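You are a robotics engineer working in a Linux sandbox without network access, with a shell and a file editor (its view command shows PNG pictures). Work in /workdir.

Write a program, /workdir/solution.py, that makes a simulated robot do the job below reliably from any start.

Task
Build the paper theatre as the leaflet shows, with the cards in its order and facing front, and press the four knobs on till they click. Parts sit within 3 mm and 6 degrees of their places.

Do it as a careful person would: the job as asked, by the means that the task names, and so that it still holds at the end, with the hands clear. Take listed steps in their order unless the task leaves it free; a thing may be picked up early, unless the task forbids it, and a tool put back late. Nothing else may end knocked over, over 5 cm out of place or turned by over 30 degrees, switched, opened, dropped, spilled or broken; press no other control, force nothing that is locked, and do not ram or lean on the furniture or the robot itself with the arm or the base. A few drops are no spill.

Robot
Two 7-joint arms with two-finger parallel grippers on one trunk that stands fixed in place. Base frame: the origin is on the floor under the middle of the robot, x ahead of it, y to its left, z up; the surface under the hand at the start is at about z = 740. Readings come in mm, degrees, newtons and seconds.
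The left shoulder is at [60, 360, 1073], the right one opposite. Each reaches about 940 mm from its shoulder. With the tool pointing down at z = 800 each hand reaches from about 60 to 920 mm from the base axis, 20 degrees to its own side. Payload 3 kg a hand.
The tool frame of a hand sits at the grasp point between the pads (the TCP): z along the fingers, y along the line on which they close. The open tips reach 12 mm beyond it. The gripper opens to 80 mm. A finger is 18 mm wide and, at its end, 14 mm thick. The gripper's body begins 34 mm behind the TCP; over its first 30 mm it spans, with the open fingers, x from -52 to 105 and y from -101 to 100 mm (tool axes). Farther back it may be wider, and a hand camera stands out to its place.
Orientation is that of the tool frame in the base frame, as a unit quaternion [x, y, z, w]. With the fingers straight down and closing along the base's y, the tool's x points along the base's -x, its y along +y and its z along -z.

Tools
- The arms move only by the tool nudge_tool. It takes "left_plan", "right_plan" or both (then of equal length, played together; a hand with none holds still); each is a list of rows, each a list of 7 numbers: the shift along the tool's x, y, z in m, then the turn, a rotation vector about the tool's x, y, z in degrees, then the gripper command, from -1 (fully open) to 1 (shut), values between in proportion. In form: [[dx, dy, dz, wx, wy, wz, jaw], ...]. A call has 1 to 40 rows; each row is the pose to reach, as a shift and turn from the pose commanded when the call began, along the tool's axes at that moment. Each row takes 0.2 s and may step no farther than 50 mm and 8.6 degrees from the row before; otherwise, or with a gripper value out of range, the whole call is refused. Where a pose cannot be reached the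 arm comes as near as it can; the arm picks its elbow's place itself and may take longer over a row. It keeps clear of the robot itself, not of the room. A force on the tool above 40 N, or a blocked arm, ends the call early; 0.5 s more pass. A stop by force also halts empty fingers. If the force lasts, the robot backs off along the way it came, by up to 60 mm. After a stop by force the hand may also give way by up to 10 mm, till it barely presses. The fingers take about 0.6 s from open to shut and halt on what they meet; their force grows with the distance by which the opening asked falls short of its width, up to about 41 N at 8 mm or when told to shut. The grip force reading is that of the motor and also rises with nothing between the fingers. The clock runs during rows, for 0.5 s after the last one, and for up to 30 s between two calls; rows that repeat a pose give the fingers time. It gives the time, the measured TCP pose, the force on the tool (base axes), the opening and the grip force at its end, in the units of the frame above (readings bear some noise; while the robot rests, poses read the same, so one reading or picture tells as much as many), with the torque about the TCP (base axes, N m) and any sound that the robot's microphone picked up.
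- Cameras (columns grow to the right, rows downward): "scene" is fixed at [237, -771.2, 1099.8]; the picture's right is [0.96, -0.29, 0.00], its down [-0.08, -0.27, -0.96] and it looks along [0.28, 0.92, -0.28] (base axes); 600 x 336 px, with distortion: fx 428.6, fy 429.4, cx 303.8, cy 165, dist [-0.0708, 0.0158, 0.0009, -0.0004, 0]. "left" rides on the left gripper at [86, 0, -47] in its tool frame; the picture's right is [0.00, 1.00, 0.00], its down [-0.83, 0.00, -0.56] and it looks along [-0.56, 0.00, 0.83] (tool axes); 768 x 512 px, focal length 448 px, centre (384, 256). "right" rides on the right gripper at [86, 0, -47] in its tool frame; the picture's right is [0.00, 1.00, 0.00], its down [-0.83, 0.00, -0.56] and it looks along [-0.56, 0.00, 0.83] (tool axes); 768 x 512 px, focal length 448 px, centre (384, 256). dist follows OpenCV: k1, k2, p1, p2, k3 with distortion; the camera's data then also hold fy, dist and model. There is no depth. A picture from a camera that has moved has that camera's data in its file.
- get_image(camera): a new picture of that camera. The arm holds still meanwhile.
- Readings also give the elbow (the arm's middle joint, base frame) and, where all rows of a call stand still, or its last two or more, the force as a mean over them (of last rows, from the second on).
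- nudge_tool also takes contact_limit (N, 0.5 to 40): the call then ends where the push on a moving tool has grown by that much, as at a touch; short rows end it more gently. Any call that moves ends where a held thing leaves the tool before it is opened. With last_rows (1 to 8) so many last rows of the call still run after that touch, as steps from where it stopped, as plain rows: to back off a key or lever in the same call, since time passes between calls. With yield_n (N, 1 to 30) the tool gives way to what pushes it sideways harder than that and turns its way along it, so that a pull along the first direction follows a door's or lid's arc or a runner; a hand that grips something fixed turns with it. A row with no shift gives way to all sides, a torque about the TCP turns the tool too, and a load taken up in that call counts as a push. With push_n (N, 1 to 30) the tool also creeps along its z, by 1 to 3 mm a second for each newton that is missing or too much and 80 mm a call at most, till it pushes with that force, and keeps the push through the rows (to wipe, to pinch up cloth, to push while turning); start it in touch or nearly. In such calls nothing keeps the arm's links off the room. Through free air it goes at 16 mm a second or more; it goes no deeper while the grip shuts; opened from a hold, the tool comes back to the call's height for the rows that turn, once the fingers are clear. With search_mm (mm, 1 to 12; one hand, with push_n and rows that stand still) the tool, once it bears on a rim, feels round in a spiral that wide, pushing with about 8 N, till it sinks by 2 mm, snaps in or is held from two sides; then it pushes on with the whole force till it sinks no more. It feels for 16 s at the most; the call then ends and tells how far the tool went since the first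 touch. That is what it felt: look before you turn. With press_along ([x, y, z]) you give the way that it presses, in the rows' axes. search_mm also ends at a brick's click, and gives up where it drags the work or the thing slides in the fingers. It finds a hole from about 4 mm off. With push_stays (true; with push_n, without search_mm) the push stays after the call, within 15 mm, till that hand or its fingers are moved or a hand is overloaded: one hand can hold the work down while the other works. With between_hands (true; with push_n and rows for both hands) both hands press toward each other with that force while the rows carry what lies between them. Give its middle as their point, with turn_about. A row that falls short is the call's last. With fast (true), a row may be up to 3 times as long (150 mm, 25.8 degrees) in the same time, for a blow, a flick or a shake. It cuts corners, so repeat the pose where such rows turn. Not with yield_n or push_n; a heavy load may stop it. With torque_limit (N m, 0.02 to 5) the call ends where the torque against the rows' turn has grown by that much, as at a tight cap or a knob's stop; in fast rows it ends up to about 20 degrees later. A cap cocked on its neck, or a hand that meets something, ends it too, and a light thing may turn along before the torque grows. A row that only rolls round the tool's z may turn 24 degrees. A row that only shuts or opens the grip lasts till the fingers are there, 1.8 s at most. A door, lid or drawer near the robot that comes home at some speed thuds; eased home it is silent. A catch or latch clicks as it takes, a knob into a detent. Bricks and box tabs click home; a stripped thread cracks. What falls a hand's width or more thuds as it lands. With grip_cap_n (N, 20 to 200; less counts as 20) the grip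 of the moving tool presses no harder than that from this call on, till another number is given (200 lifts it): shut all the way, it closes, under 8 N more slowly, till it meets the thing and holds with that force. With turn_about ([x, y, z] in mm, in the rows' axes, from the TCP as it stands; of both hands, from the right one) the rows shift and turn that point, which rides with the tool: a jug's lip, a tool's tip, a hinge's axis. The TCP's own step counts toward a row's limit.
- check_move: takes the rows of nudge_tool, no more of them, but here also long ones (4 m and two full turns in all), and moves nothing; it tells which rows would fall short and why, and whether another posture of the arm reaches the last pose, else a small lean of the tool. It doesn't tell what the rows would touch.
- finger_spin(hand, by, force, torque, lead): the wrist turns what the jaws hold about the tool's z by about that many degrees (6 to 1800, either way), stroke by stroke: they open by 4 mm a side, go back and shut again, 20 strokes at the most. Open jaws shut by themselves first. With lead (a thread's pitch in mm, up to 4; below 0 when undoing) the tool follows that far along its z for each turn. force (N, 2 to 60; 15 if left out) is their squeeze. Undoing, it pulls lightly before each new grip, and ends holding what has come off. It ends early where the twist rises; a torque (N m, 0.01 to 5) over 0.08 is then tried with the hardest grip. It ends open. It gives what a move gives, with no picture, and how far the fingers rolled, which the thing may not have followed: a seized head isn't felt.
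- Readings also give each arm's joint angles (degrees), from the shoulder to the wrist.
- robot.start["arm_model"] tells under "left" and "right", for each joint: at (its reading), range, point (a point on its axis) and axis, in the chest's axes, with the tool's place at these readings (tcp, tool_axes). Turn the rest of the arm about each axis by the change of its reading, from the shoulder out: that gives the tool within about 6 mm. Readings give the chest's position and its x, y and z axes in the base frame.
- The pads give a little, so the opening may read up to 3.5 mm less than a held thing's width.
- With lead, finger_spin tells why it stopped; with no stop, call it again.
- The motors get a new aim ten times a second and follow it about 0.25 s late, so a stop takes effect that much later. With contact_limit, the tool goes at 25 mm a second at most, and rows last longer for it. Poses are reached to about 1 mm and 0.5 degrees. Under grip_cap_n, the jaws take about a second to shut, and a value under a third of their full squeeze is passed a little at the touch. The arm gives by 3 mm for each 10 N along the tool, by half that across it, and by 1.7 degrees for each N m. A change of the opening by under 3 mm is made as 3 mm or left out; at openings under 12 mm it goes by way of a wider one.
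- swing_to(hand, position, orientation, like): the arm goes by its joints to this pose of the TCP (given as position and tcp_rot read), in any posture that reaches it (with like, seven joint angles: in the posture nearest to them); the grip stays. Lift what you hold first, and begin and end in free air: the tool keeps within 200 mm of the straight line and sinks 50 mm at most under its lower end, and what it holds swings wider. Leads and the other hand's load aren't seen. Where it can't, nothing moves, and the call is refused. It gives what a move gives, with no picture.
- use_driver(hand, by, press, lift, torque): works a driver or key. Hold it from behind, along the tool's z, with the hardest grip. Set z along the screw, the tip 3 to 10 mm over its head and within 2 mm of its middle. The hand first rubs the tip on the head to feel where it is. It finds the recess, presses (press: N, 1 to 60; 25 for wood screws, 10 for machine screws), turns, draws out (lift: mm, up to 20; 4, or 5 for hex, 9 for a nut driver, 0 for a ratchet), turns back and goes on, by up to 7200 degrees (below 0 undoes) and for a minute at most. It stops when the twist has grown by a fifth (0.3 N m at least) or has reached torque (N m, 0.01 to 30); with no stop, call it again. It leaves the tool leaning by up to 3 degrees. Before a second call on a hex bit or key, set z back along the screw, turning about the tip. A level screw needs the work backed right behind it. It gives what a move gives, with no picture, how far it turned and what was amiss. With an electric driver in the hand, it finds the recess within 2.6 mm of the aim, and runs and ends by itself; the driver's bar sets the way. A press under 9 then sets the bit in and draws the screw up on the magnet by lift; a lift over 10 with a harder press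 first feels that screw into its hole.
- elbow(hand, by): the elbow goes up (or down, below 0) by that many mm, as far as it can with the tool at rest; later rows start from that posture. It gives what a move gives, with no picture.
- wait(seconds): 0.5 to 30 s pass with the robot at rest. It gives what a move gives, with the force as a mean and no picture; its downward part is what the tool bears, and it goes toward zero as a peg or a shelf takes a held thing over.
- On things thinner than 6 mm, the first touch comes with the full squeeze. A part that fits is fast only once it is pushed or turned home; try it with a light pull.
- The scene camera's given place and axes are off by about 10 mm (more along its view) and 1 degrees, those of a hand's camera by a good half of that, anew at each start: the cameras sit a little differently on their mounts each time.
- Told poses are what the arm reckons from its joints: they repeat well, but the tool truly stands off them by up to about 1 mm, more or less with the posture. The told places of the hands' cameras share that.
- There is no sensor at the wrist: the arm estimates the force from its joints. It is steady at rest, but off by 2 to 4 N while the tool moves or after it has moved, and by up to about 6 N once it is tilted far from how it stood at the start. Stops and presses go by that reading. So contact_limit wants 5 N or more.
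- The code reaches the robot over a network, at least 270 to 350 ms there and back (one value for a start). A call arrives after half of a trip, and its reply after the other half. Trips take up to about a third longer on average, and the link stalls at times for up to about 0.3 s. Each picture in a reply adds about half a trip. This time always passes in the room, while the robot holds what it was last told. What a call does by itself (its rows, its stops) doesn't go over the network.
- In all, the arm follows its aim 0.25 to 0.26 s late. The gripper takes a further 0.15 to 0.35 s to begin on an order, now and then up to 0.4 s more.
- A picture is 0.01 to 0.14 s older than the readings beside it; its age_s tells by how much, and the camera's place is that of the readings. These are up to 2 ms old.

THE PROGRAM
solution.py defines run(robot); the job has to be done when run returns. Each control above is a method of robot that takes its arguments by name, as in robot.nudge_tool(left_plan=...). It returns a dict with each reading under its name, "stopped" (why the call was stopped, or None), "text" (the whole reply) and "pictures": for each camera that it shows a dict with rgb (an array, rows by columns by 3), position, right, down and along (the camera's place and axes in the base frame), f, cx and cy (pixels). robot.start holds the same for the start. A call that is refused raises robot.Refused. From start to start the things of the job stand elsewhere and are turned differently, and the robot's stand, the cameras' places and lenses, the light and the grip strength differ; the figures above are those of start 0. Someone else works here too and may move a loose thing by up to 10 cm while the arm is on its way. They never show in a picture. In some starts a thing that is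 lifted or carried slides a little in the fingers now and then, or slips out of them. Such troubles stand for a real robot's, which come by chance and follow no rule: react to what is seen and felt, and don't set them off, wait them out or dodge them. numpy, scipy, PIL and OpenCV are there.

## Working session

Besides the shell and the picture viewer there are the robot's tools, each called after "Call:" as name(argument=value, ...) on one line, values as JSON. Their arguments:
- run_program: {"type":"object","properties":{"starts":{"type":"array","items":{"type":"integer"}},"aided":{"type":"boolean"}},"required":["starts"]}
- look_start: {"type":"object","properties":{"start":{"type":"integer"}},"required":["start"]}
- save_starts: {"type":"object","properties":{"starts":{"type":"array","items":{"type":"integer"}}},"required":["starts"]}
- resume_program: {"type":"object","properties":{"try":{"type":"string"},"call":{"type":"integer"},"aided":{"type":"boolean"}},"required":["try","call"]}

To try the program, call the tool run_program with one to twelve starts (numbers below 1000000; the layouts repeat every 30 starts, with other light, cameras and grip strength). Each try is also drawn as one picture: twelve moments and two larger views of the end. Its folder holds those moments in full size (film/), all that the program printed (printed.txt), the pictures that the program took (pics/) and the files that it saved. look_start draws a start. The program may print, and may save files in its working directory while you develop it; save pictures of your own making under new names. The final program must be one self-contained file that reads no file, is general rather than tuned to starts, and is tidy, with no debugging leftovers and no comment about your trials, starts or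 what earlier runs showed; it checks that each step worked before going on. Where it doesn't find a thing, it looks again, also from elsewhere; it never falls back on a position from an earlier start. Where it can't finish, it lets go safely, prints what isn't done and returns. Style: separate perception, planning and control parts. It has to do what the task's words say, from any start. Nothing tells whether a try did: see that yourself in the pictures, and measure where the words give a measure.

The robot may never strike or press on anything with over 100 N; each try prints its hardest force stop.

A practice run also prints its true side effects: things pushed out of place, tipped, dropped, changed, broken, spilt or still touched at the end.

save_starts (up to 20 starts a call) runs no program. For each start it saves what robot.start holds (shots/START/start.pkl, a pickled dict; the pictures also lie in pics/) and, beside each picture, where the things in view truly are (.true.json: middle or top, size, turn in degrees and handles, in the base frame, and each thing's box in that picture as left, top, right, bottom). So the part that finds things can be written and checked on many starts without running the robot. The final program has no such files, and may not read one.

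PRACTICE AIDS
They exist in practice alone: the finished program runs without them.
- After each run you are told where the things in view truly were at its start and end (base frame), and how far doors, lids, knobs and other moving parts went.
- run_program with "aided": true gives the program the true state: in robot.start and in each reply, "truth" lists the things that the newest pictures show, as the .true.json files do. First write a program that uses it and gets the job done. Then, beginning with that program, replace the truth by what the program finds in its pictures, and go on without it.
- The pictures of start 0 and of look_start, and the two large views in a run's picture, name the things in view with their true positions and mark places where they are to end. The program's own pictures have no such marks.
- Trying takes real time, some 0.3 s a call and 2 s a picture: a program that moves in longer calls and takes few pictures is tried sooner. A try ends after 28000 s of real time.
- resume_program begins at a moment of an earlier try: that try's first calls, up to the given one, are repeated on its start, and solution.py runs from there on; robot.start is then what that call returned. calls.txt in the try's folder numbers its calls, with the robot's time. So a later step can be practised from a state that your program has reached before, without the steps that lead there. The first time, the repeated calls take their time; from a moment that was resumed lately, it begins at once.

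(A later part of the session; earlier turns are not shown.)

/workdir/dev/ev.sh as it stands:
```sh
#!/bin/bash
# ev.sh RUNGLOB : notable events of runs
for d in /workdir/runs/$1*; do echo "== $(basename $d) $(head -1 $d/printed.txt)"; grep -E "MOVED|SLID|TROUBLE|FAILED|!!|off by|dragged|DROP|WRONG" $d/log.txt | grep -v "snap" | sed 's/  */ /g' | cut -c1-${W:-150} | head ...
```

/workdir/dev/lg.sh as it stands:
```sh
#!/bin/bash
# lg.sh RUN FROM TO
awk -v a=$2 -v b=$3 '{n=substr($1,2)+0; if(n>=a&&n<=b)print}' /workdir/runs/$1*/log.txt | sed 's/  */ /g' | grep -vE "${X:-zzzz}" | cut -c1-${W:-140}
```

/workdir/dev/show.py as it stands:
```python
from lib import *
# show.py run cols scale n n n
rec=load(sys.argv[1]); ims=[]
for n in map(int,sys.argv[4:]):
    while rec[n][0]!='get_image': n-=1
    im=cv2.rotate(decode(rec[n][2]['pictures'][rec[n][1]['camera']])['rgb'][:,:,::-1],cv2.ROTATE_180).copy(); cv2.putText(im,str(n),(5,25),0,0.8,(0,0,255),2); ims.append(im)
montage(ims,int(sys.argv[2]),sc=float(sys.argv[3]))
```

Call:
run_program(starts=[122,121,123,124,125,126,127,128,129,130], aided=true)

```text
start 122: the program ran to its end; ended at 628 s after 324 calls; force stops 0; side effects: none; picture: runs/016_start122/film.png
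truly, at the start (base frame, mm): theatre stage middle [796.0, -21.0, 809.0], turned -85.0 degrees; side wall middle [837.0, -215.0, 801.0], turned -99.0 degrees; side wall middle [825.0, -284.0, 801.0], turned 81.0 degrees; sky card middle [872.0, 247.0, 795.0], turned -81.0 degrees; cloud card middle [668.0, 215.0, 795.0], turned -81.0 degrees; mountain card middle [791.0, 234.0, 795.0], turned -81.0 degrees; hill card middle [627.0, 208.0, 795.0], turned -81.0 degrees; lake card middle [751.0, 228.0, 795.0], turned -81.0 degrees; meadow card middle [831.0, 241.0, 795.0], turned -81.0 degrees; curtain card middle [710.0, 221.0, 795.0], turned -81.0 degrees; theatre roof middle [659.0, -233.0, 760.0], turned -89.0 degrees; tree figure middle [552.0, -30.0, 771.0], turned -109.0 degrees; house figure middle [588.0, 74.0, 767.0], turned -109.0 degrees; boat figure middle [570.0, 22.0, 769.0], turned -109.0 degrees; roof knob middle [560.0, -138.0, 759.0], turned -98.0 degrees; roof knob middle [553.0, -183.0, 759.0], turned -98.0 degrees
truly, at the end (base frame, mm): theatre stage middle [698.0, -22.0, 809.0], turned -100.0 degrees; side wall middle [725.0, 43.0, 804.0], turned -100.0 degrees; side wall middle [703.0, -91.0, 804.0], turned 80.0 degrees; sky card middle [758.0, -32.0, 808.0], turned -99.0 degrees; cloud card middle [743.0, -30.0, 808.0], turned -99.0 degrees; mountain card middle [728.0, -27.0, 808.0], turned -100.0 degrees; lake card middle [699.0, -21.0, 808.0], turned -100.0 degrees; meadow card middle [684.0, -20.0, 808.0], turned -100.0 degrees; curtain card middle [669.0, -17.0, 808.0], turned -99.0 degrees; theatre roof middle [714.0, -24.0, 880.0], turned -100.0 degrees; tree figure middle [646.0, 40.0, 775.0], turned -100.0 degrees; house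 figure middle [637.0, -12.0, 771.0], turned -99.0 degrees; boat figure middle [628.0, -63.0, 773.0], turned -99.0 degrees; roof knob middle [659.0, -94.0, 877.0], turned -100.0 degrees; roof knob middle [685.0, 59.0, 877.0], turned -70.0 degrees; roof knob middle [742.0, -108.0, 877.0], turned -130.0 degrees
The theatre is built.
real 722 cpu 39

start 121: the program crashed; ended at 679 s after 339 calls; force stops 0; side effects: none; picture: runs/016_start121/film.png
truly, at the start (base frame, mm): theatre stage middle [684.0, 77.0, 809.0], turned 157.0 degrees; side wall middle [767.0, -116.0, 801.0], turned -55.0 degrees; side wall middle [807.0, -173.0, 801.0], turned 125.0 degrees; sky card middle [825.0, 327.0, 795.0], turned -88.0 degrees; cloud card middle [619.0, 320.0, 795.0], turned -88.0 degrees; mountain card middle [743.0, 324.0, 795.0], turned -88.0 degrees; hill card middle [577.0, 319.0, 795.0], turned -88.0 degrees; lake card middle [703.0, 323.0, 795.0], turned -88.0 degrees; meadow card middle [783.0, 325.0, 795.0], turned -88.0 degrees; curtain card middle [661.0, 321.0, 795.0], turned -88.0 degrees; theatre roof middle [604.0, -163.0, 760.0], turned -87.0 degrees; tree figure middle [504.0, 78.0, 771.0], turned -101.0 degrees; house figure middle [524.0, 186.0, 767.0], turned -101.0 degrees; boat figure middle [514.0, 132.0, 769.0], turned -101.0 degrees; roof knob middle [498.0, -100.0, 759.0], turned -92.0 degrees; roof knob middle [497.0, -145.0, 759.0], turned -92.0 degrees
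truly, at the end (base frame, mm): theatre stage middle [681.0, 49.0, 809.0], turned 175.0 degrees; side wall middle [612.0, 39.0, 804.0], turned -6.0 degrees; side wall middle [747.0, 27.0, 804.0], turned 175.0 degrees; sky card middle [674.0, -11.0, 808.0], turned 175.0 degrees; cloud card middle [677.0, 4.0, 808.0], turned 175.0 degrees; mountain card middle [677.0, 18.0, 808.0], turned 174.0 degrees; hill card middle [679.0, 33.0, 808.0], turned 175.0 degrees; lake card middle [680.0, 48.0, 808.0], turned 175.0 degrees; meadow card middle [682.0, 63.0, 808.0], turned 175.0 degrees; curtain card middle [684.0, 78.0, 808.0], turned 175.0 degrees; theatre roof middle [679.0, 33.0, 880.0], turned -5.0 degrees; tree figure middle [739.0, 106.0, 775.0], turned 174.0 degrees; house figure middle [687.0, 111.0, 771.0], turned -5.0 degrees; roof knob middle [606.0, 83.0, 877.0], turned -66.0 degrees; roof knob middle [598.0, -1.0, 877.0], turned -66.0 degrees; roof knob middle [761.0, 68.0, 877.0], turned -66.0 degrees
Traceback (most recent call last):
  File "solution.py", line 1546, in transfer
    Fitting(self.site, arm, stage, plan.seat).run()
    ~~~~~~~~~~~~~~~~~~~~~~~~~~~~~~~~~~~~~~~~~~~~~^^
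  File "solution.py", line 1385, in run
    return self.let_go()
           ~~~~~~~~~~~^^
  File "solution.py", line 1477, in let_go
    arm.withdraw(self.way.opening, self.scene.headroom())
    ~~~~~~~~~~~~^^^^^^^^^^^^^^^^^^^^^^^^^^^^^^^^^^^^^^^^^
  File "solution.py", line 1266, in withdraw
    self.glide(self.above(raised(self.aim, 70), height), step=20)
    ~~~~~~~~~~^^^^^^^^^^^^^^^^^^^^^^^^^^^^^^^^^^^^^^^^^^^^^^^^^^^
  File "solution.py", line 1238, in glide
    raise Trouble(f"the {self.side} arm did not get there: {stop}")
<run_path>.Trouble: the right arm did not get there: the arm fell short

During handling of the above exception, another exception occurred:

Traceback (most recent call last):
  File "solution.py", line 1667, in run
    _run(_Rec(robot))
    ~~~~^^^^^^^^^^^^^
  File "solution.py", line 1605, in run
    builder.build()
    ~~~~~~~~~~~~~^^
  File "solution.py", line 1593, in build
    self.advance(steps)
    ~~~~~~~~~~~~^^^^^^^
  File "solution.py", line 1580, in advance
    self.transfer(plan)
    ~~~~~~~~~~~~~^^^^^^
  File "solution.py", line 1549, in transfer
    self.put_back(arm, stand, place)
    ~~~~~~~~~~~~~^^^^^^^^^^^^^^^^^^^
  File "solution.py", line 1556, in put_back
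    raise Dropped(f"the {part.name} fell")
                         ^^^^^^^^^
AttributeError: 'NoneType' object has no attribute 'name'

start 123: the program ran to its end; ended at 676 s after 325 calls; force stops 0; side effects: none; picture: runs/016_start123/film.png
truly, at the start (base frame, mm): theatre stage middle [667.0, 25.0, 809.0], turned 99.0 degrees; side wall middle [796.0, -194.0, 801.0], turned -107.0 degrees; side wall middle [777.0, -261.0, 801.0], turned 73.0 degrees; sky card middle [748.0, 248.0, 795.0], turned -92.0 degrees; cloud card middle [542.0, 255.0, 795.0], turned -92.0 degrees; mountain card middle [666.0, 251.0, 795.0], turned -92.0 degrees; hill card middle [500.0, 256.0, 795.0], turned -92.0 degrees; lake card middle [625.0, 252.0, 795.0], turned -92.0 degrees; meadow card middle [706.0, 250.0, 795.0], turned -92.0 degrees; curtain card middle [584.0, 254.0, 795.0], turned -92.0 degrees; theatre roof middle [620.0, -205.0, 760.0], turned -87.0 degrees; tree figure middle [528.0, -48.0, 771.0], turned -75.0 degrees; house figure middle [499.0, 58.0, 767.0], turned -75.0 degrees; boat figure middle [514.0, 5.0, 769.0], turned -75.0 degrees; roof knob middle [503.0, -166.0, 759.0], turned -95.0 degrees; roof knob middle [499.0, -210.0, 759.0], turned -95.0 degrees
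truly, at the end (base frame, mm): theatre stage middle [681.0, 32.0, 809.0], turned 93.0 degrees; side wall middle [660.0, 99.0, 804.0], turned -87.0 degrees; side wall middle [668.0, -37.0, 804.0], turned 93.0 degrees; sky card middle [620.0, 27.0, 808.0], turned 93.0 degrees; cloud card middle [635.0, 30.0, 808.0], turned 93.0 degrees; mountain card middle [650.0, 30.0, 808.0], turned 93.0 degrees; hill card middle [665.0, 30.0, 808.0], turned 93.0 degrees; lake card middle [679.0, 33.0, 808.0], turned 93.0 degrees; meadow card middle [694.0, 33.0, 808.0], turned 93.0 degrees; curtain card middle [709.0, 34.0, 808.0], turned 93.0 degrees; theatre roof middle [665.0, 31.0, 880.0], turned -87.0 degrees; tree figure middle [745.0, -16.0, 775.0], turned -87.0 degrees; boat figure middle [739.0, 87.0, 773.0], turned -87.0 degrees; roof knob middle [627.0, -49.0, 877.0], turned -87.0 degrees; roof knob middle [618.0, 106.0, 877.0], turned -57.0 degrees; roof knob middle [702.0, 111.0, 877.0], turned -57.0 degrees
The theatre is built.
real 761 cpu 40

start 124: the program ran to its end; ended at 667 s after 325 calls; force stops 0; side effects: none; picture: runs/016_start124/film.png
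truly, at the start (base frame, mm): theatre stage middle [600.0, -116.0, 809.0], turned -89.0 degrees; side wall middle [678.0, -353.0, 801.0], turned -105.0 degrees; side wall middle [660.0, -421.0, 801.0], turned 75.0 degrees; sky card middle [678.0, 121.0, 795.0], turned -81.0 degrees; cloud card middle [474.0, 89.0, 795.0], turned -81.0 degrees; mountain card middle [596.0, 108.0, 795.0], turned -81.0 degrees; hill card middle [432.0, 82.0, 795.0], turned -81.0 degrees; lake card middle [557.0, 102.0, 795.0], turned -81.0 degrees; meadow card middle [636.0, 115.0, 795.0], turned -81.0 degrees; curtain card middle [515.0, 95.0, 795.0], turned -81.0 degrees; theatre roof middle [499.0, -333.0, 760.0], turned -89.0 degrees; tree figure middle [457.0, -151.0, 771.0], turned -74.0 degrees; house figure middle [427.0, -46.0, 767.0], turned -74.0 degrees; boat figure middle [442.0, -98.0, 769.0], turned -74.0 degrees; roof knob middle [395.0, -263.0, 759.0], turned -86.0 degrees; roof knob middle [398.0, -308.0, 759.0], turned -86.0 degrees
truly, at the end (base frame, mm): theatre stage middle [601.0, -116.0, 809.0], turned -89.0 degrees; side wall middle [616.0, -48.0, 804.0], turned -90.0 degrees; side wall middle [617.0, -184.0, 804.0], turned 90.0 degrees; sky card middle [662.0, -116.0, 808.0], turned -89.0 degrees; cloud card middle [647.0, -116.0, 808.0], turned -89.0 degrees; mountain card middle [632.0, -115.0, 808.0], turned -89.0 degrees; hill card middle [617.0, -116.0, 808.0], turned -89.0 degrees; lake card middle [602.0, -116.0, 808.0], turned -89.0 degrees; meadow card middle [587.0, -117.0, 808.0], turned -89.0 degrees; curtain card middle [572.0, -116.0, 808.0], turned -89.0 degrees; theatre roof middle [617.0, -116.0, 880.0], turned -89.0 degrees; tree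 figure middle [538.0, -65.0, 775.0], turned -90.0 degrees; house figure middle [539.0, -117.0, 771.0], turned -89.0 degrees; boat figure middle [539.0, -169.0, 773.0], turned -89.0 degrees; roof knob middle [574.0, -39.0, 877.0], turned -90.0 degrees; roof knob middle [658.0, -38.0, 877.0], turned -89.0 degrees
The theatre is built.
real 739 cpu 42

start 125: the program ran to its end; ended at 699 s after 321 calls; force stops 0; side effects: none; picture: runs/016_start125/film.png
truly, at the start (base frame, mm): theatre stage middle [584.0, 44.0, 809.0], turned 68.0 degrees; side wall middle [655.0, -203.0, 801.0], turned -88.0 degrees; side wall middle [657.0, -273.0, 801.0], turned 92.0 degrees; sky card middle [721.0, 256.0, 795.0], turned -94.0 degrees; cloud card middle [515.0, 268.0, 795.0], turned -94.0 degrees; mountain card middle [639.0, 261.0, 795.0], turned -94.0 degrees; hill card middle [473.0, 271.0, 795.0], turned -94.0 degrees; lake card middle [599.0, 263.0, 795.0], turned -94.0 degrees; meadow card middle [679.0, 258.0, 795.0], turned -94.0 degrees; curtain card middle [557.0, 266.0, 795.0], turned -94.0 degrees; theatre roof middle [504.0, -224.0, 760.0], turned -90.0 degrees; tree figure middle [413.0, -48.0, 771.0], turned -91.0 degrees; house figure middle [415.0, 62.0, 767.0], turned -91.0 degrees; boat figure middle [414.0, 7.0, 769.0], turned -91.0 degrees; roof knob middle [383.0, -170.0, 759.0], turned -83.0 degrees; roof knob middle [388.0, -214.0, 759.0], turned -83.0 degrees
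truly, at the end (base frame, mm): theatre stage middle [624.0, 42.0, 809.0], turned 51.0 degrees; side wall middle [569.0, -1.0, 804.0], turned 51.0 degrees; side wall middle [654.0, 105.0, 804.0], turned -129.0 degrees; sky card middle [576.0, 80.0, 808.0], turned 51.0 degrees; cloud card middle [588.0, 70.0, 808.0], turned 51.0 degrees; mountain card middle [600.0, 62.0, 808.0], turned 51.0 degrees; hill card middle [611.0, 52.0, 808.0], turned 51.0 degrees; lake card middle [624.0, 43.0, 808.0], turned 51.0 degrees; meadow card middle [635.0, 33.0, 808.0], turned 51.0 degrees; curtain card middle [647.0, 24.0, 808.0], turned 51.0 degrees; theatre roof middle [611.0, 52.0, 880.0], turned -129.0 degrees; tree figure middle [640.0, -38.0, 775.0], turned -129.0 degrees; house figure middle [672.0, 3.0, 771.0], turned -129.0 degrees; boat figure middle [705.0, 43.0, 773.0], turned -129.0 degrees; roof knob middle [693.0, 86.0, 877.0], turned -69.0 degrees; roof knob middle [628.0, 139.0, 877.0], turned -69.0 degrees
The theatre is built.
real 775 cpu 57

start 126: the program crashed; ended at 158 s after 75 calls; force stops 0; side effects: none; picture: runs/016_start126/film.png
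truly, at the start (base frame, mm): theatre stage middle [737.0, 36.0, 809.0], turned -72.0 degrees; side wall middle [822.0, -172.0, 801.0], turned -59.0 degrees; side wall middle [859.0, -232.0, 801.0], turned 121.0 degrees; sky card middle [868.0, 295.0, 795.0], turned -81.0 degrees; cloud card middle [664.0, 261.0, 795.0], turned -81.0 degrees; mountain card middle [787.0, 281.0, 795.0], turned -81.0 degrees; hill card middle [623.0, 254.0, 795.0], turned -81.0 degrees; lake card middle [747.0, 275.0, 795.0], turned -81.0 degrees; meadow card middle [827.0, 288.0, 795.0], turned -81.0 degrees; curtain card middle [706.0, 268.0, 795.0], turned -81.0 degrees; theatre roof middle [648.0, -195.0, 760.0], turned -91.0 degrees; tree figure middle [550.0, 46.0, 771.0], turned -84.0 degrees; house figure middle [538.0, 156.0, 767.0], turned -84.0 degrees; boat figure middle [544.0, 101.0, 769.0], turned -84.0 degrees; roof knob middle [537.0, -116.0, 759.0], turned -85.0 degrees; roof knob middle [541.0, -161.0, 759.0], turned -85.0 degrees
truly, at the end (base frame, mm): theatre stage middle [737.0, 37.0, 809.0], turned -72.0 degrees; side wall middle [822.0, -172.0, 801.0], turned -59.0 degrees; side wall middle [859.0, -232.0, 801.0], turned 121.0 degrees; sky card middle [868.0, 295.0, 795.0], turned -81.0 degrees; cloud card middle [664.0, 261.0, 795.0], turned -81.0 degrees; mountain card middle [787.0, 281.0, 795.0], turned -81.0 degrees; hill card middle [623.0, 254.0, 795.0], turned -81.0 degrees; lake card middle [747.0, 275.0, 795.0], turned -81.0 degrees; meadow card middle [827.0, 288.0, 795.0], turned -81.0 degrees; curtain card middle [706.0, 268.0, 795.0], turned -81.0 degrees; theatre roof middle [648.0, -195.0, 760.0], turned -91.0 degrees; tree figure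 middle [633.0, 63.0, 754.0], turned -70.0 degrees; house figure middle [678.0, 18.0, 771.0], turned -72.0 degrees; boat figure middle [694.0, -32.0, 773.0], turned -72.0 degrees; roof knob middle [537.0, -116.0, 759.0], turned -85.0 degrees; roof knob middle [541.0, -161.0, 759.0], turned -85.0 degrees
t, **pace)
    ~~~~~~~~~~^^^^^^^^^^^^^^^^^^^^^^^^
  File "solution.py", line 1236, in glide
    stop = self.move(*targets, **options)
  File "solution.py", line 1232, in move
    return self.play(poses, **options)
           ~~~~~~~~~^^^^^^^^^^^^^^^^^^
  File "solution.py", line 1214, in play
    raise Dropped(f"the {self.load.name} slipped out of the fingers")
<run_path>.Dropped: the tree slipped out of the fingers

During handling of the above exception, another exception occurred:

Traceback (most recent call last):
  File "solution.py", line 1605, in run
    builder.build()
    ~~~~~~~~~~~~~^^
  File "solution.py", line 1593, in build
    self.advance(steps)
    ~~~~~~~~~~~~^^^^^^^
  File "solution.py", line 1580, in advance
    self.transfer(plan)
    ~~~~~~~~~~~~~^^^^^^
  File "solution.py", line 1549, in transfer
    self.put_back(arm, stand, place)
    ~~~~~~~~~~~~~^^^^^^^^^^^^^^^^^^^
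  File "solution.py", line 1556, in put_back
    raise Dropped(f"the {part.name} fell")
<run_path>.Dropped: the tree fell

During handling of the above exception, another exception occurred:

Traceback (most recent call last):
  File "solution.py", line 1667, in run
    _run(_Rec(robot))
    ~~~~^^^^^^^^^^^^^
  File "solution.py", line 1609, in run
    _aftermath(builder)  # DEV
    ~~~~~~~~~~^^^^^^^^^
  File "solution.py", line 1662, in _aftermath
    a.look(); b.site.overlook(a, OVERLOOKS[:1])
              ~~~~~~~~~~~~~~~^^^^^^^^^^^^^^^^^^
  File "solution.py", line 1299, in overlook
    return [self.look_from(arm, hand_pose(x, sign * y, z, sign * yaw, pitch)) for x, y, z, yaw, pitch in spots]
            ~~~~~~~~~~~~~~^^^^^^^^^^^^^^^^^^^^^^^^^^^^^^^^^^^^^^^^^^^^^^^^^^^
  File "solution.py", line 1294, in look_from
    self.go(arm, arm.above(hand, self.scene.headroom()))
    ~~~~~~~^^^^^^^^^^^^^^^^^^^^^^^^^^^^^^^^^^^^^^^^^^^^^
  File "solution.py", line 1291, in go
    arm.travel(target, self.scene.headroom())
    ~~~~~~~~~~^^^^^^^^^^^^^^^^^^^^^^^^^^^^^^^
  File "solution.py", line 1257, in travel
    self.glide(*stops, target, **pace)
    ~~~~~~~~~~^^^^^^^^^^^^^^^^^^^^^^^^
  File "solution.py", line 1238, in glide
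    raise Trouble(f"the {self.side} arm did not get there: {stop}")
<run_path>.Trouble: the left arm did not get there: the arm fell short

start 127: the program crashed; ended at 399 s after 183 calls; force stops 0; side effects: none; picture: runs/016_start127/film.png
truly, at the start (base frame, mm): theatre stage middle [686.0, 111.0, 809.0], turned 155.0 degrees; side wall middle [732.0, -150.0, 801.0], turned -86.0 degrees; side wall middle [737.0, -220.0, 801.0], turned 94.0 degrees; sky card middle [699.0, 326.0, 795.0], turned -92.0 degrees; cloud card middle [493.0, 333.0, 795.0], turned -92.0 degrees; mountain card middle [617.0, 329.0, 795.0], turned -92.0 degrees; hill card middle [451.0, 334.0, 795.0], turned -92.0 degrees; lake card middle [577.0, 330.0, 795.0], turned -92.0 degrees; meadow card middle [657.0, 327.0, 795.0], turned -92.0 degrees; curtain card middle [535.0, 331.0, 795.0], turned -92.0 degrees; theatre roof middle [559.0, -181.0, 760.0], turned -93.0 degrees; tree figure middle [484.0, 16.0, 771.0], turned -93.0 degrees; house figure middle [489.0, 126.0, 767.0], turned -93.0 degrees; boat figure middle [486.0, 71.0, 769.0], turned -93.0 degrees; roof knob middle [440.0, -66.0, 759.0], turned -87.0 degrees; roof knob middle [443.0, -111.0, 759.0], turned -87.0 degrees
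truly, at the end (base frame, mm): theatre stage middle [685.0, 79.0, 809.0], turned 162.0 degrees; side wall middle [678.0, -80.0, 755.0], turned -83.0 degrees; side wall middle [706.0, -168.0, 771.0], turned 97.0 degrees; sky card middle [699.0, 326.0, 795.0], turned -92.0 degrees; cloud card middle [493.0, 333.0, 795.0], turned -92.0 degrees; mountain card middle [617.0, 329.0, 795.0], turned -92.0 degrees; hill card middle [451.0, 334.0, 795.0], turned -92.0 degrees; lake card middle [577.0, 330.0, 795.0], turned -92.0 degrees; meadow card middle [657.0, 327.0, 795.0], turned -92.0 degrees; curtain card middle [535.0, 331.0, 795.0], turned -92.0 degrees; theatre roof middle [559.0, -181.0, 760.0], turned -93.0 degrees; tree figure middle [754.0, 122.0, 775.0], turned -18.0 degrees; house figure middle [704.0, 138.0, 771.0], turned -18.0 degrees; boat figure middle [655.0, 154.0, 773.0], turned -18.0 degrees; roof knob middle [440.0, -66.0, 759.0], turned -87.0 degrees; roof knob middle [443.0, -111.0, 759.0], turned -87.0 degrees
Traceback (most recent call last):
  File "solution.py", line 1667, in run
    _run(_Rec(robot))
    ~~~~^^^^^^^^^^^^^
  File "solution.py", line 1605, in run
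    builder.build()
    ~~~~~~~~~~~~~^^
  File "solution.py", line 1593, in build
    self.advance(steps)
    ~~~~~~~~~~~~^^^^^^^
  File "solution.py", line 1580, in advance
    self.transfer(plan)
    ~~~~~~~~~~~~~^^^^^^
  File "solution.py", line 1542, in transfer
    if self.seize(arm, part, plan.grasp):
       ~~~~~~~~~~^^^^^^^^^^^^^^^^^^^^^^^
  File "solution.py", line 1499, in seize
    if not self.site.watch(arm, base):
           ~~~~~~~~~~~~~~~^^^^^^^^^^^
  File "solution.py", line 1350, in watch
    found = self.scene.follow(view, thing)
  File "solution.py", line 788, in follow
    share = self._agreement(view, base)
  File "solution.py", line 744, in _agreement
    found, expected = 3 * tally(view, self.things, [base]) + tally(view, self.things, self.parts_of(base))
                          ~~~~~^^^^^^^^^^^^^^^^^^^^^^^^^^^
  File "solution.py", line 538, in tally
    return sum((Trace(view, thing, world).search(2.5).tally() for thing in things), np.zeros(2))
  File "solution.py", line 538, in <genexpr>
    return sum((Trace(view, thing, world).search(2.5).tally() for thing in things), np.zeros(2))
                ~~~~~^^^^^^^^^^^^^^^^^^^^
  File "solution.py", line 470, in __init__
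    ends = view.project(apply(thing.pose, edges[:, :2]))
                                          ~~~~~^^^^^^^
IndexError: too many indices for array: array is 1-dimensional, but 2 were indexed

start 128: the program ran to its end; ended at 668 s after 328 calls; force stops 0; side effects: none; picture: runs/016_start128/film.png
truly, at the start (base frame, mm): theatre stage middle [620.0, -73.0, 809.0], turned -12.0 degrees; side wall middle [750.0, -299.0, 801.0], turned -100.0 degrees; side wall middle [738.0, -367.0, 801.0], turned 80.0 degrees; sky card middle [755.0, 172.0, 795.0], turned -89.0 degrees; cloud card middle [548.0, 169.0, 795.0], turned -89.0 degrees; mountain card middle [672.0, 171.0, 795.0], turned -89.0 degrees; hill card middle [506.0, 168.0, 795.0], turned -89.0 degrees; lake card middle [632.0, 170.0, 795.0], turned -89.0 degrees; meadow card middle [713.0, 171.0, 795.0], turned -89.0 degrees; curtain card middle [590.0, 169.0, 795.0], turned -89.0 degrees; theatre roof middle [577.0, -289.0, 760.0], turned -85.0 degrees; tree figure middle [457.0, -92.0, 771.0], turned -98.0 degrees; house figure middle [473.0, 17.0, 767.0], turned -98.0 degrees; boat figure middle [465.0, -38.0, 769.0], turned -98.0 degrees; roof knob middle [441.0, -255.0, 759.0], turned -79.0 degrees; roof knob middle [449.0, -299.0, 759.0], turned -79.0 degrees
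truly, at the end (base frame, mm): theatre stage middle [652.0, -82.0, 809.0], turned -18.0 degrees; side wall middle [592.0, -46.0, 804.0], turned -18.0 degrees; side wall middle [722.0, -87.0, 804.0], turned 162.0 degrees; sky card middle [670.0, -24.0, 808.0], turned -18.0 degrees; cloud card middle [667.0, -38.0, 808.0], turned -18.0 degrees; mountain card middle [661.0, -52.0, 808.0], turned -18.0 degrees; hill card middle [656.0, -66.0, 808.0], turned -18.0 degrees; lake card middle [652.0, -80.0, 808.0], turned -18.0 degrees; meadow card middle [647.0, -95.0, 808.0], turned -18.0 degrees; curtain card middle [643.0, -110.0, 808.0], turned -18.0 degrees; theatre roof middle [657.0, -67.0, 880.0], turned 162.0 degrees; tree figure middle [584.0, -125.0, 775.0], turned -17.0 degrees; boat figure middle [683.0, -157.0, 773.0], turned -18.0 degrees; roof knob middle [596.0, -3.0, 877.0], turned -78.0 degrees; roof knob middle [744.0, -50.0, 877.0], turned -18.0 degrees; roof knob middle [718.0, -130.0, 877.0], turned -18.0 degrees
The theatre is built.
real 725 cpu 44

start 129: the program ran to its end; ended at 619 s after 310 calls; force stops 0; side effects: none; picture: runs/016_start129/film.png
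truly, at the start (base frame, mm): theatre stage middle [618.0, 5.0, 809.0], turned -89.0 degrees; side wall middle [712.0, -257.0, 801.0], turned -94.0 degrees; side wall middle [707.0, -326.0, 801.0], turned 86.0 degrees; sky card middle [733.0, 242.0, 795.0], turned -89.0 degrees; cloud card middle [527.0, 238.0, 795.0], turned -89.0 degrees; mountain card middle [651.0, 240.0, 795.0], turned -89.0 degrees; hill card middle [485.0, 237.0, 795.0], turned -89.0 degrees; lake card middle [611.0, 239.0, 795.0], turned -89.0 degrees; meadow card middle [691.0, 241.0, 795.0], turned -89.0 degrees; curtain card middle [569.0, 238.0, 795.0], turned -89.0 degrees; theatre roof middle [558.0, -263.0, 760.0], turned -95.0 degrees; tree figure middle [474.0, 3.0, 771.0], turned -85.0 degrees; house figure middle [465.0, 113.0, 767.0], turned -85.0 degrees; boat figure middle [470.0, 58.0, 769.0], turned -85.0 degrees; roof knob middle [436.0, -163.0, 759.0], turned -86.0 degrees; roof knob middle [439.0, -208.0, 759.0], turned -86.0 degrees
truly, at the end (base frame, mm): theatre stage middle [619.0, 5.0, 809.0], turned -89.0 degrees; side wall middle [633.0, 73.0, 804.0], turned -89.0 degrees; side wall middle [635.0, -63.0, 804.0], turned 91.0 degrees; sky card middle [680.0, 6.0, 808.0], turned -89.0 degrees; cloud card middle [665.0, 5.0, 808.0], turned -89.0 degrees; mountain card middle [650.0, 6.0, 808.0], turned -89.0 degrees; hill card middle [634.0, 5.0, 808.0], turned -89.0 degrees; lake card middle [619.0, 4.0, 808.0], turned -89.0 degrees; meadow card middle [604.0, 5.0, 808.0], turned -89.0 degrees; curtain card middle [589.0, 5.0, 808.0], turned -89.0 degrees; theatre roof middle [634.0, 5.0, 880.0], turned -89.0 degrees; tree figure middle [556.0, 56.0, 775.0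], turned -89.0 degrees; house figure middle [556.0, 3.0, 771.0], turned -89.0 degrees; boat figure middle [557.0, -48.0, 773.0], turned -89.0 degrees; roof knob middle [675.0, 83.0, 877.0], turned -59.0 degrees; roof knob middle [591.0, 82.0, 877.0], turned -59.0 degrees
The theatre is built.
real 703 cpu 34

start 130: the program crashed; ended at 486 s after 232 calls; force stops 0; side effects: none; picture: runs/016_start130/film.png
truly, at the start (base frame, mm): theatre stage middle [557.0, 38.0, 809.0], turned -14.0 degrees; side wall middle [632.0, -152.0, 801.0], turned -69.0 degrees; side wall middle [657.0, -217.0, 801.0], turned 111.0 degrees; sky card middle [649.0, 280.0, 795.0], turned -85.0 degrees; cloud card middle [443.0, 262.0, 795.0], turned -85.0 degrees; mountain card middle [567.0, 273.0, 795.0], turned -85.0 degrees; hill card middle [401.0, 258.0, 795.0], turned -85.0 degrees; lake card middle [526.0, 269.0, 795.0], turned -85.0 degrees; meadow card middle [607.0, 276.0, 795.0], turned -85.0 degrees; curtain card middle [485.0, 266.0, 795.0], turned -85.0 degrees; theatre roof middle [473.0, -188.0, 760.0], turned -85.0 degrees; tree figure middle [345.0, 21.0, 771.0], turned -108.0 degrees; house figure middle [380.0, 125.0, 767.0], turned -108.0 degrees; boat figure middle [363.0, 73.0, 769.0], turned -108.0 degrees; roof knob middle [360.0, -98.0, 759.0], turned -98.0 degrees; roof knob middle [354.0, -143.0, 759.0], turned -98.0 degrees
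truly, at the end (base frame, mm): theatre stage middle [557.0, 39.0, 809.0], turned -15.0 degrees; side wall middle [632.0, -152.0, 801.0], turned -69.0 degrees; side wall middle [657.0, -217.0, 801.0], turned 111.0 degrees; sky card middle [649.0, 280.0, 795.0], turned -85.0 degrees; cloud card middle [443.0, 262.0, 795.0], turned -85.0 degrees; mountain card middle [567.0, 273.0, 795.0], turned -85.0 degrees; hill card middle [401.0, 258.0, 795.0], turned -85.0 degrees; lake card middle [526.0, 269.0, 795.0], turned -85.0 degrees; meadow card middle [607.0, 276.0, 795.0], turned -85.0 degrees; curtain card middle [485.0, 266.0, 795.0], turned -85.0 degrees; theatre roof middle [473.0, -188.0, 760.0], turned -85.0 degrees; tree figure middle [381.0, 29.0, 752.0], turned -99.0 degrees; house figure middle [541.0, -21.0, 771.0], turned -15.0 degrees; boat figure middle [591.0, -34.0, 773.0], turned -15.0 degrees; roof knob middle [360.0, -98.0, 759.0], turned -98.0 degrees; roof knob middle [354.0, -143.0, 759.0], turned -98.0 degrees
Traceback (most recent call last):
  File "solution.py", line 1667, in run
    _run(_Rec(robot))
    ~~~~^^^^^^^^^^^^^
  File "solution.py", line 1605, in run
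    builder.build()
    ~~~~~~~~~~~~~^^
  File "solution.py", line 1593, in build
    self.advance(steps)
    ~~~~~~~~~~~~^^^^^^^
  File "solution.py", line 1580, in advance
    self.transfer(plan)
    ~~~~~~~~~~~~~^^^^^^
  File "solution.py", line 1542, in transfer
    if self.seize(arm, part, plan.grasp):
       ~~~~~~~~~~^^^^^^^^^^^^^^^^^^^^^^^
  File "solution.py", line 1499, in seize
    if not self.site.watch(arm, base):
           ~~~~~~~~~~~~~~~^^^^^^^^^^^
  File "solution.py", line 1350, in watch
    found = self.scene.follow(view, thing)
  File "solution.py", line 788, in follow
    share = self._agreement(view, base)
  File "solution.py", line 744, in _agreement
    found, expected = 3 * tally(view, self.things, [base]) + tally(view, self.things, self.parts_of(base))
                          ~~~~~^^^^^^^^^^^^^^^^^^^^^^^^^^^
  File "solution.py", line 538, in tally
    return sum((Trace(view, thing, world).search(2.5).tally() for thing in things), np.zeros(2))
  File "solution.py", line 538, in <genexpr>
    return sum((Trace(view, thing, world).search(2.5).tally() for thing in things), np.zeros(2))
                ~~~~~^^^^^^^^^^^^^^^^^^^^
  File "solution.py", line 470, in __init__
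    ends = view.project(apply(thing.pose, edges[:, :2]))
                                          ~~~~~^^^^^^^
IndexError: too many indices for array: array is 1-dimensional, but 2 were indexed
```

```bash
cd /workdir; dev/ev.sh 016
```

```text
== 016_start121 Traceback (most recent call last):
[50] SLIDE stage post left 0.01 [ 4.61 43.57 0. -0.01 0. 18.41]
[57] dragged [-0.2 2.2 1.4] False
[60] off by [ 1.04 1.74 0.05 -0.02 -0.02 -1.24]
[76] SLIDE stage post left 0.0 [-17.76 -12.97 0.01 0. 0. 0.12]
[84] dragged [-2.3 -1.8 1.3] False
[87] off by [ 0.2 -0.35 0.15 -0.01 -0. -0.1 ]
[316] FAILED knob 
[323] FAILED knob 
[330] FAILED knob 
[339] TROUBLE in transfer: the right arm did not get there: the arm fell short
== 016_start122 The theatre is built.
[92] SLIDE stage wall right 0.55 [ -8.12 -99.67 0.05 -0. 0. -14. ]
[99] dragged [ 3. 0.6 -1.3] False
[102] off by [ 0.14 1.21 -0.51 0.15 0.02 0.03]
[113] SLID? 0.71 [-0.32 -0.21 0.05 0.04 0.05 0.03]
[117] SLIDE card rack hill left 0.0 [ -6.73 -42.47 0.06 0. 0. 0. ]
[125] dragged [0.8 0. 1.1] False
[128] off by [ 1.56 3.39 0.11 0.01 0.02 -0.48]
[313] FAILED knob 
== 016_start123 The theatre is built.
[70] SLIDE stage post left 0.0 [ 2.36 -12.39 -0.02 -0.01 0.01 -5.81]
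[78] dragged [-0.4 -0.4 0.7] False
[81] off by [ 1.53 -0.62 -0.11 0.01 -0.01 0.47]
[121] SLID? 0.76 [-0.36 -0.17 0.47 -0.02 0.67 -0.01]
== 016_start124 The theatre is built.
[284] FAILED knob 
[291] FAILED knob 
[298] FAILED knob 
== 016_start125 The theatre is built.
[49] SLIDE stage post left 0.02 [ 11.06 -37.05 0.05 0.01 -0.02 -18.78]
[57] dragged [-0.5 -0.4 -0.8] False
[60] off by [ 1.16 -1.29 -0.1 -0.03 0.02 1.23]
[67] MOVED figure stand False [-0.17 -0.54 -0.31 0.06 -0.01 -0.25]
[73] MOVED figure stand False [ 0.09 -0.47 -0.01 0.07 0. -0.2 ]
== 016_start126 Not done: the tree fell
[73] !! stopped in row 12 (left hand): the held thing left the tool; the commanded pose is now the measured one thud 0.0
[73] TROUBLE in transfer: the tree slipped out of the fingers
[73] TROUBLE the tree fell
== 016_start127 Traceback (most recent call last):
[68] SLIDE stage post left 0.01 [-21.45 26.88 0.06 0.02 -0.01 8.65]
[75] dragged [0.4 2.5 0.8] False
[78] off by [ 0.33 0.1 0.32 0.02 -0.01 -0.53]
[119] SLID? 0.86 [ -0.59 -0.1 7.1 0.07 -22.51 0.26]
[120] FAILED wall 
[139] FAILED wall 
[149] SLID? 0.73 [-10.03 -0.58 18.41 0.4 -55.96 0.45]
[150] FAILED wall 
[151] TROUBLE in transfer: the hand cannot get to the place of the wall with this grasp
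[151] TROUBLE the hand cannot get to the place of the wall with this grasp
[152] !! None thud 79.8
[162] SLID? 0.83 [ -0.09 -0.23 0.6 0.14 -17.34 0.31]
[162] TROUBLE in transfer: the hand cannot get to the place of the wall with this grasp
[180] FAILED wall 
== 016_start128 The theatre is built.
[50] SLIDE stage post left 0.03 [ -3.69 -24.39 -0.01 -0. -0. 11.34]
[57] dragged [-0.7 1.6 -0.6] False
[60] off by [-0.82 -1.03 -0.21 0.01 -0.02 -0.87]
[79] SLIDE stage post left 0.03 [ 37.8 14.64 0.06 0.02 0.02 -18.32]
[87] dragged [-1.3 0.2 1.1] False
[90] off by [ 1.38 1.22 -0.1 -0.02 0. 1.45]
== 016_start129 The theatre is built.
== 016_start130 Traceback (most recent call last):
[78] SLID? 0.72 [ 1.6 -0.02 -1.58 -0.05 -9.77 -0. ]
[96] FAILED tree 
[115] FAILED tree 
[125] SLID? 0.89 [ 2.82 -0.02 -2.61 -0.15 -11.51 -0.01]
[134] FAILED tree 
[135] TROUBLE in transfer: the hand cannot get to the place of the tree with this grasp
[153] FAILED tree 
[172] FAILED tree 
[191] FAILED tree 
[210] FAILED tree 
[229] FAILED tree 
[230] TROUBLE the hand cannot get to the place of the tree with this grasp
```

```bash
cd /workdir; W=120 dev/lg.sh 016_start127 92 121; echo; X="follow|then" W=120 dev/lg.sh 016_start130 68 97
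```

```text
[92] rubbed [ 0.2 0.23 6.71 0.11 -0.2 -0.09] [ 1. 1.1 -0.2] False
[93] lowered [ 0.44 -0.06 1.51 -0.02 -0.11 -0.07] [-0.1 0.6 2.8] False {}
[96] follow stage 0.88 [-0.35 -0.09 -0.08 -0.02 -0.01 -0.27]
[96] VERIFY boat 0.9 [ 0.23 -0.17 0.03 0.07 0.01 0.02]
[96] PICK wall right 0.13 [ 0. -2.5 -100. 0. -8. 0. ]
[99] follow wall stand 0.84 [ 0.32 0.22 -0.55 0.08 -0.01 0.07]
[101] follow wall stand 0.81 [-0.05 0.27 -0.83 0.07 -0.03 -0.05]
[101] focus 0.84 [-0.15 -0.16 -0.09 2.63 -0.09 0.02]
[103] gripped 12.9 25.9 [ 0.1 -0.1 0.5] [ 0.45 0.22 0.52 0.01 0.04 -0.08]
[106] follow stage 0.85 [ 0.48 0.42 0.48 -0.08 -0.05 -0. ]
[106] in hand 0.88 [-0.83 0.13 0.45 0.23 -0.02 0.02]
[106] at [ 1.37 -2.99 149.38 0.01 -0.05 0.14]
[108] follow stage 0.85 [-0.66 -0.22 -0.38 0.01 0.03 -0.01]
[108] in hand 0.88 [-0.63 0.06 0.77 0.32 0.49 0.01]
[108] at [-0.47 -2.33 28.48 -0.42 0.22 0.03]
[109] lowered [ 1.44 -1.02 25.42 -0.31 -0.51 0.03] [-0.9 -0.4 -0.9] True {}
[110] follow stage 0.82 [ 0.12 0.1 -0.57 0.02 0.06 -0.04]
[110] in hand 0.91 [-0.1 0.18 0.88 0.3 0.82 -0.06]
[110] at [ 0.31 -1.16 25.58 -0.18 -0.23 0.12]
[110] grounded [ 0.12 0.71 -2.5 ]
[111] rubbed [ 1.1 1.93 22.02 0.59 -1.53 0.02] [-0.8 0.6 -1.8] False
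[112] lowered [ 1.65 0.79 21.71 0.36 -1.65 0.01] [0.1 2. 0.2] True {}
[113] follow stage 0.69 [ 0.98 -0.39 -1.06 0.08 -0.27 0.48]
[113] then 0.69 [ 0.98 -0.39 -1.06 0.08 -0.27 0.48]
[113] in hand 0.88 [ 0.48 0.2 0.52 0.22 0.59 -0.05]
[113] at [ 0.65 0.49 24.26 0.24 -1.97 -0.39]
[113] grounded [ 0.11 0.78 -2.5 ]
[114] rubbed [-0.69 1.31 21.14 0.24 -0.92 0.21] [-1.3 -0.3 1.9] False
[115] lowered [-0.96 1.04 20.03 0.09 -0.95 0.03] [-0.5 -0.7 -0.8] True {}
[116] follow stage 0.72 [ 0.69 0.82 -0.24 0.14 -0.26 0.04]
[116] then 0.78 [ 0.83 1.1 0.03 0.24 -0.36 0.01]
[116] in hand 0.79 [-0.15 0.12 0.14 0.3 0.13 -0.03]
[116] at [ 0.94 0.33 21.75 0.02 -1.66 0.08]
[116] grounded [ 0.11 0.76 -2.5 ]
[117] rubbed [ 0.63 0.12 18.45 0.11 -1.13 -0.07] [-0.5 0.8 -0.1] False
[118] lowered [ 0.64 -0.71 17.54 -0.29 -1.11 -0.19] [ 0.2 0.8 -3.1] True {}
[119] follow stage 0.81 [ 0.47 0.13 -0.61 -0.02 0.02 -0.22]
[119] in hand 0.31 [-1.1 0.14 0.71 -0.08 -0.09 0.12]
[119] SLID? 0.86 [ -0.59 -0.1 7.1 0.07 -22.51 0.26]
[119] at [ 39.91 -0.9 22.76 0.52 -23.56 -0.29]
[120] FAILED wall 

[71] focus 0.93 [ 0.06 0.1 0.2 0.2 -0.01 0.32]
[73] gripped 3.9 28.5 [ 0.9 -0.5 3.7] [ 0.55 0.16 -0.35 -0.17 0.15 0.22]
[76] in hand 0.83 [ 0.06 -0.01 -0.03 -0.12 0.05 -0. ]
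[76] at [ 0.54 0.13 148.09 0.18 -0.09 -0.38]
[78] in hand 0.57 [0.04 0.01 0.02 0.1 0.08 0. ]
[78] SLID? 0.72 [ 1.6 -0.02 -1.58 -0.05 -9.77 -0. ]
[78] at [ 3.73 -0.18 20.24 0.17 -9.95 0.13]
[80] in hand 0.77 [ 1.66 -0.01 -1.49 -0.07 -9.67 -0. ]
[80] at [ -0.28 0.19 147.61 -0.25 0.14 0.17]
[82] in hand 0.7 [ 1.54 -0.01 -1.67 -0.05 -9.67 -0. ]
[82] at [ 0.39 0.13 17.26 -0.24 0.12 0.22]
[83] lowered [ 0.21 -0.15 8.34 -0.21 -0.07 -0.01] [ 0.9 -0.8 2.6] True {}
[84] in hand 0.66 [ 1.39 -0.01 -1.9 0.01 -9.71 0. ]
[84] at [ 0.54 -0.17 8.33 -0.18 -0.11 -0.01]
[84] grounded [ 0.15 -0.04 -0.3 ]
[85] rubbed [ 0.48 0.25 8.22 0.29 -0.15 -0.05] [-0.6 0.8 6.5] False
[86] lowered [ 0.5 0.16 8.22 0.29 -0.15 -0.05] [ 1.3 -1.5 0.7] True {}
[87] in hand 0.67 [ 1.38 -0.01 -1.9 0.01 -9.7 0. ]
[87] at [ 0.33 0.1 8.4 0.4 -0.12 -0.06]
[87] grounded [ 0.19 -0.05 -0.37]
[88] rubbed [-0.35 0.1 7.82 -0.06 0.03 0.04] [ 0.5 -1.3 4.3] False
[89] lowered [-0.35 0.09 7.82 -0.09 0.03 -0.07] [ 0.4 -1.5 0.6] True {}
[90] in hand 0.66 [ 1.38 -0.01 -1.91 -0.03 -9.7 0. ]
[90] at [-0.27 0.3 8.47 0.06 0.03 -0.05]
[90] grounded [ 0.24 -0.07 -0.47]
[91] rubbed [ 0.98 -0.1 7.97 -0.05 0.03 -0.07] [ 0.4 -0.8 3.4] False
[92] lowered [ 1.08 -0.12 7.87 -0.14 0.02 0.07] [ 1.8 -1.6 0.4] True {}
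[93] in hand 0.66 [ 1.38 -0.01 -1.91 -0.05 -9.69 -0. ]
[93] at [ 0.81 0.24 7.98 -0.08 -0.09 -0.16]
[93] grounded [-0.02 0.01 0.04]
[94] rubbed [-0.81 0.21 8.14 0.11 -0.05 -0.11] [ 1.2 -2. 3.7] False
[95] lowered [-0.81 0.21 8.14 0.11 -0.05 -0.11] [ 1.6 -1.6 0.4] True {}
[96] FAILED tree 
```

```bash
cd /workdir/dev; python3 show.py 016_start127 2 0.9 106 108; cp /tmp/m.png /tmp/a.png; python3 show.py 016_start130 2 0.9 76 84; python3 -c "
import cv2,numpy as np; cv2.imwrite('/tmp/m.png',np.vstack([cv2.imread('/tmp/a.png'),cv2.imread('/tmp/m.png')]))"; grep -h "PICK" ../runs/016_start130/log.txt | head -3
```

```text
[35] PICK house right 0.34 [   0.    0.  -26.   -0.   -0. -180.]
[51] PICK boat right 1.16 [   0.      0.    -26.     25.05   -0.   -178.25]
[66] PICK tree left 1.34 [  0.   0. -26.   0.  16.   0.]
```

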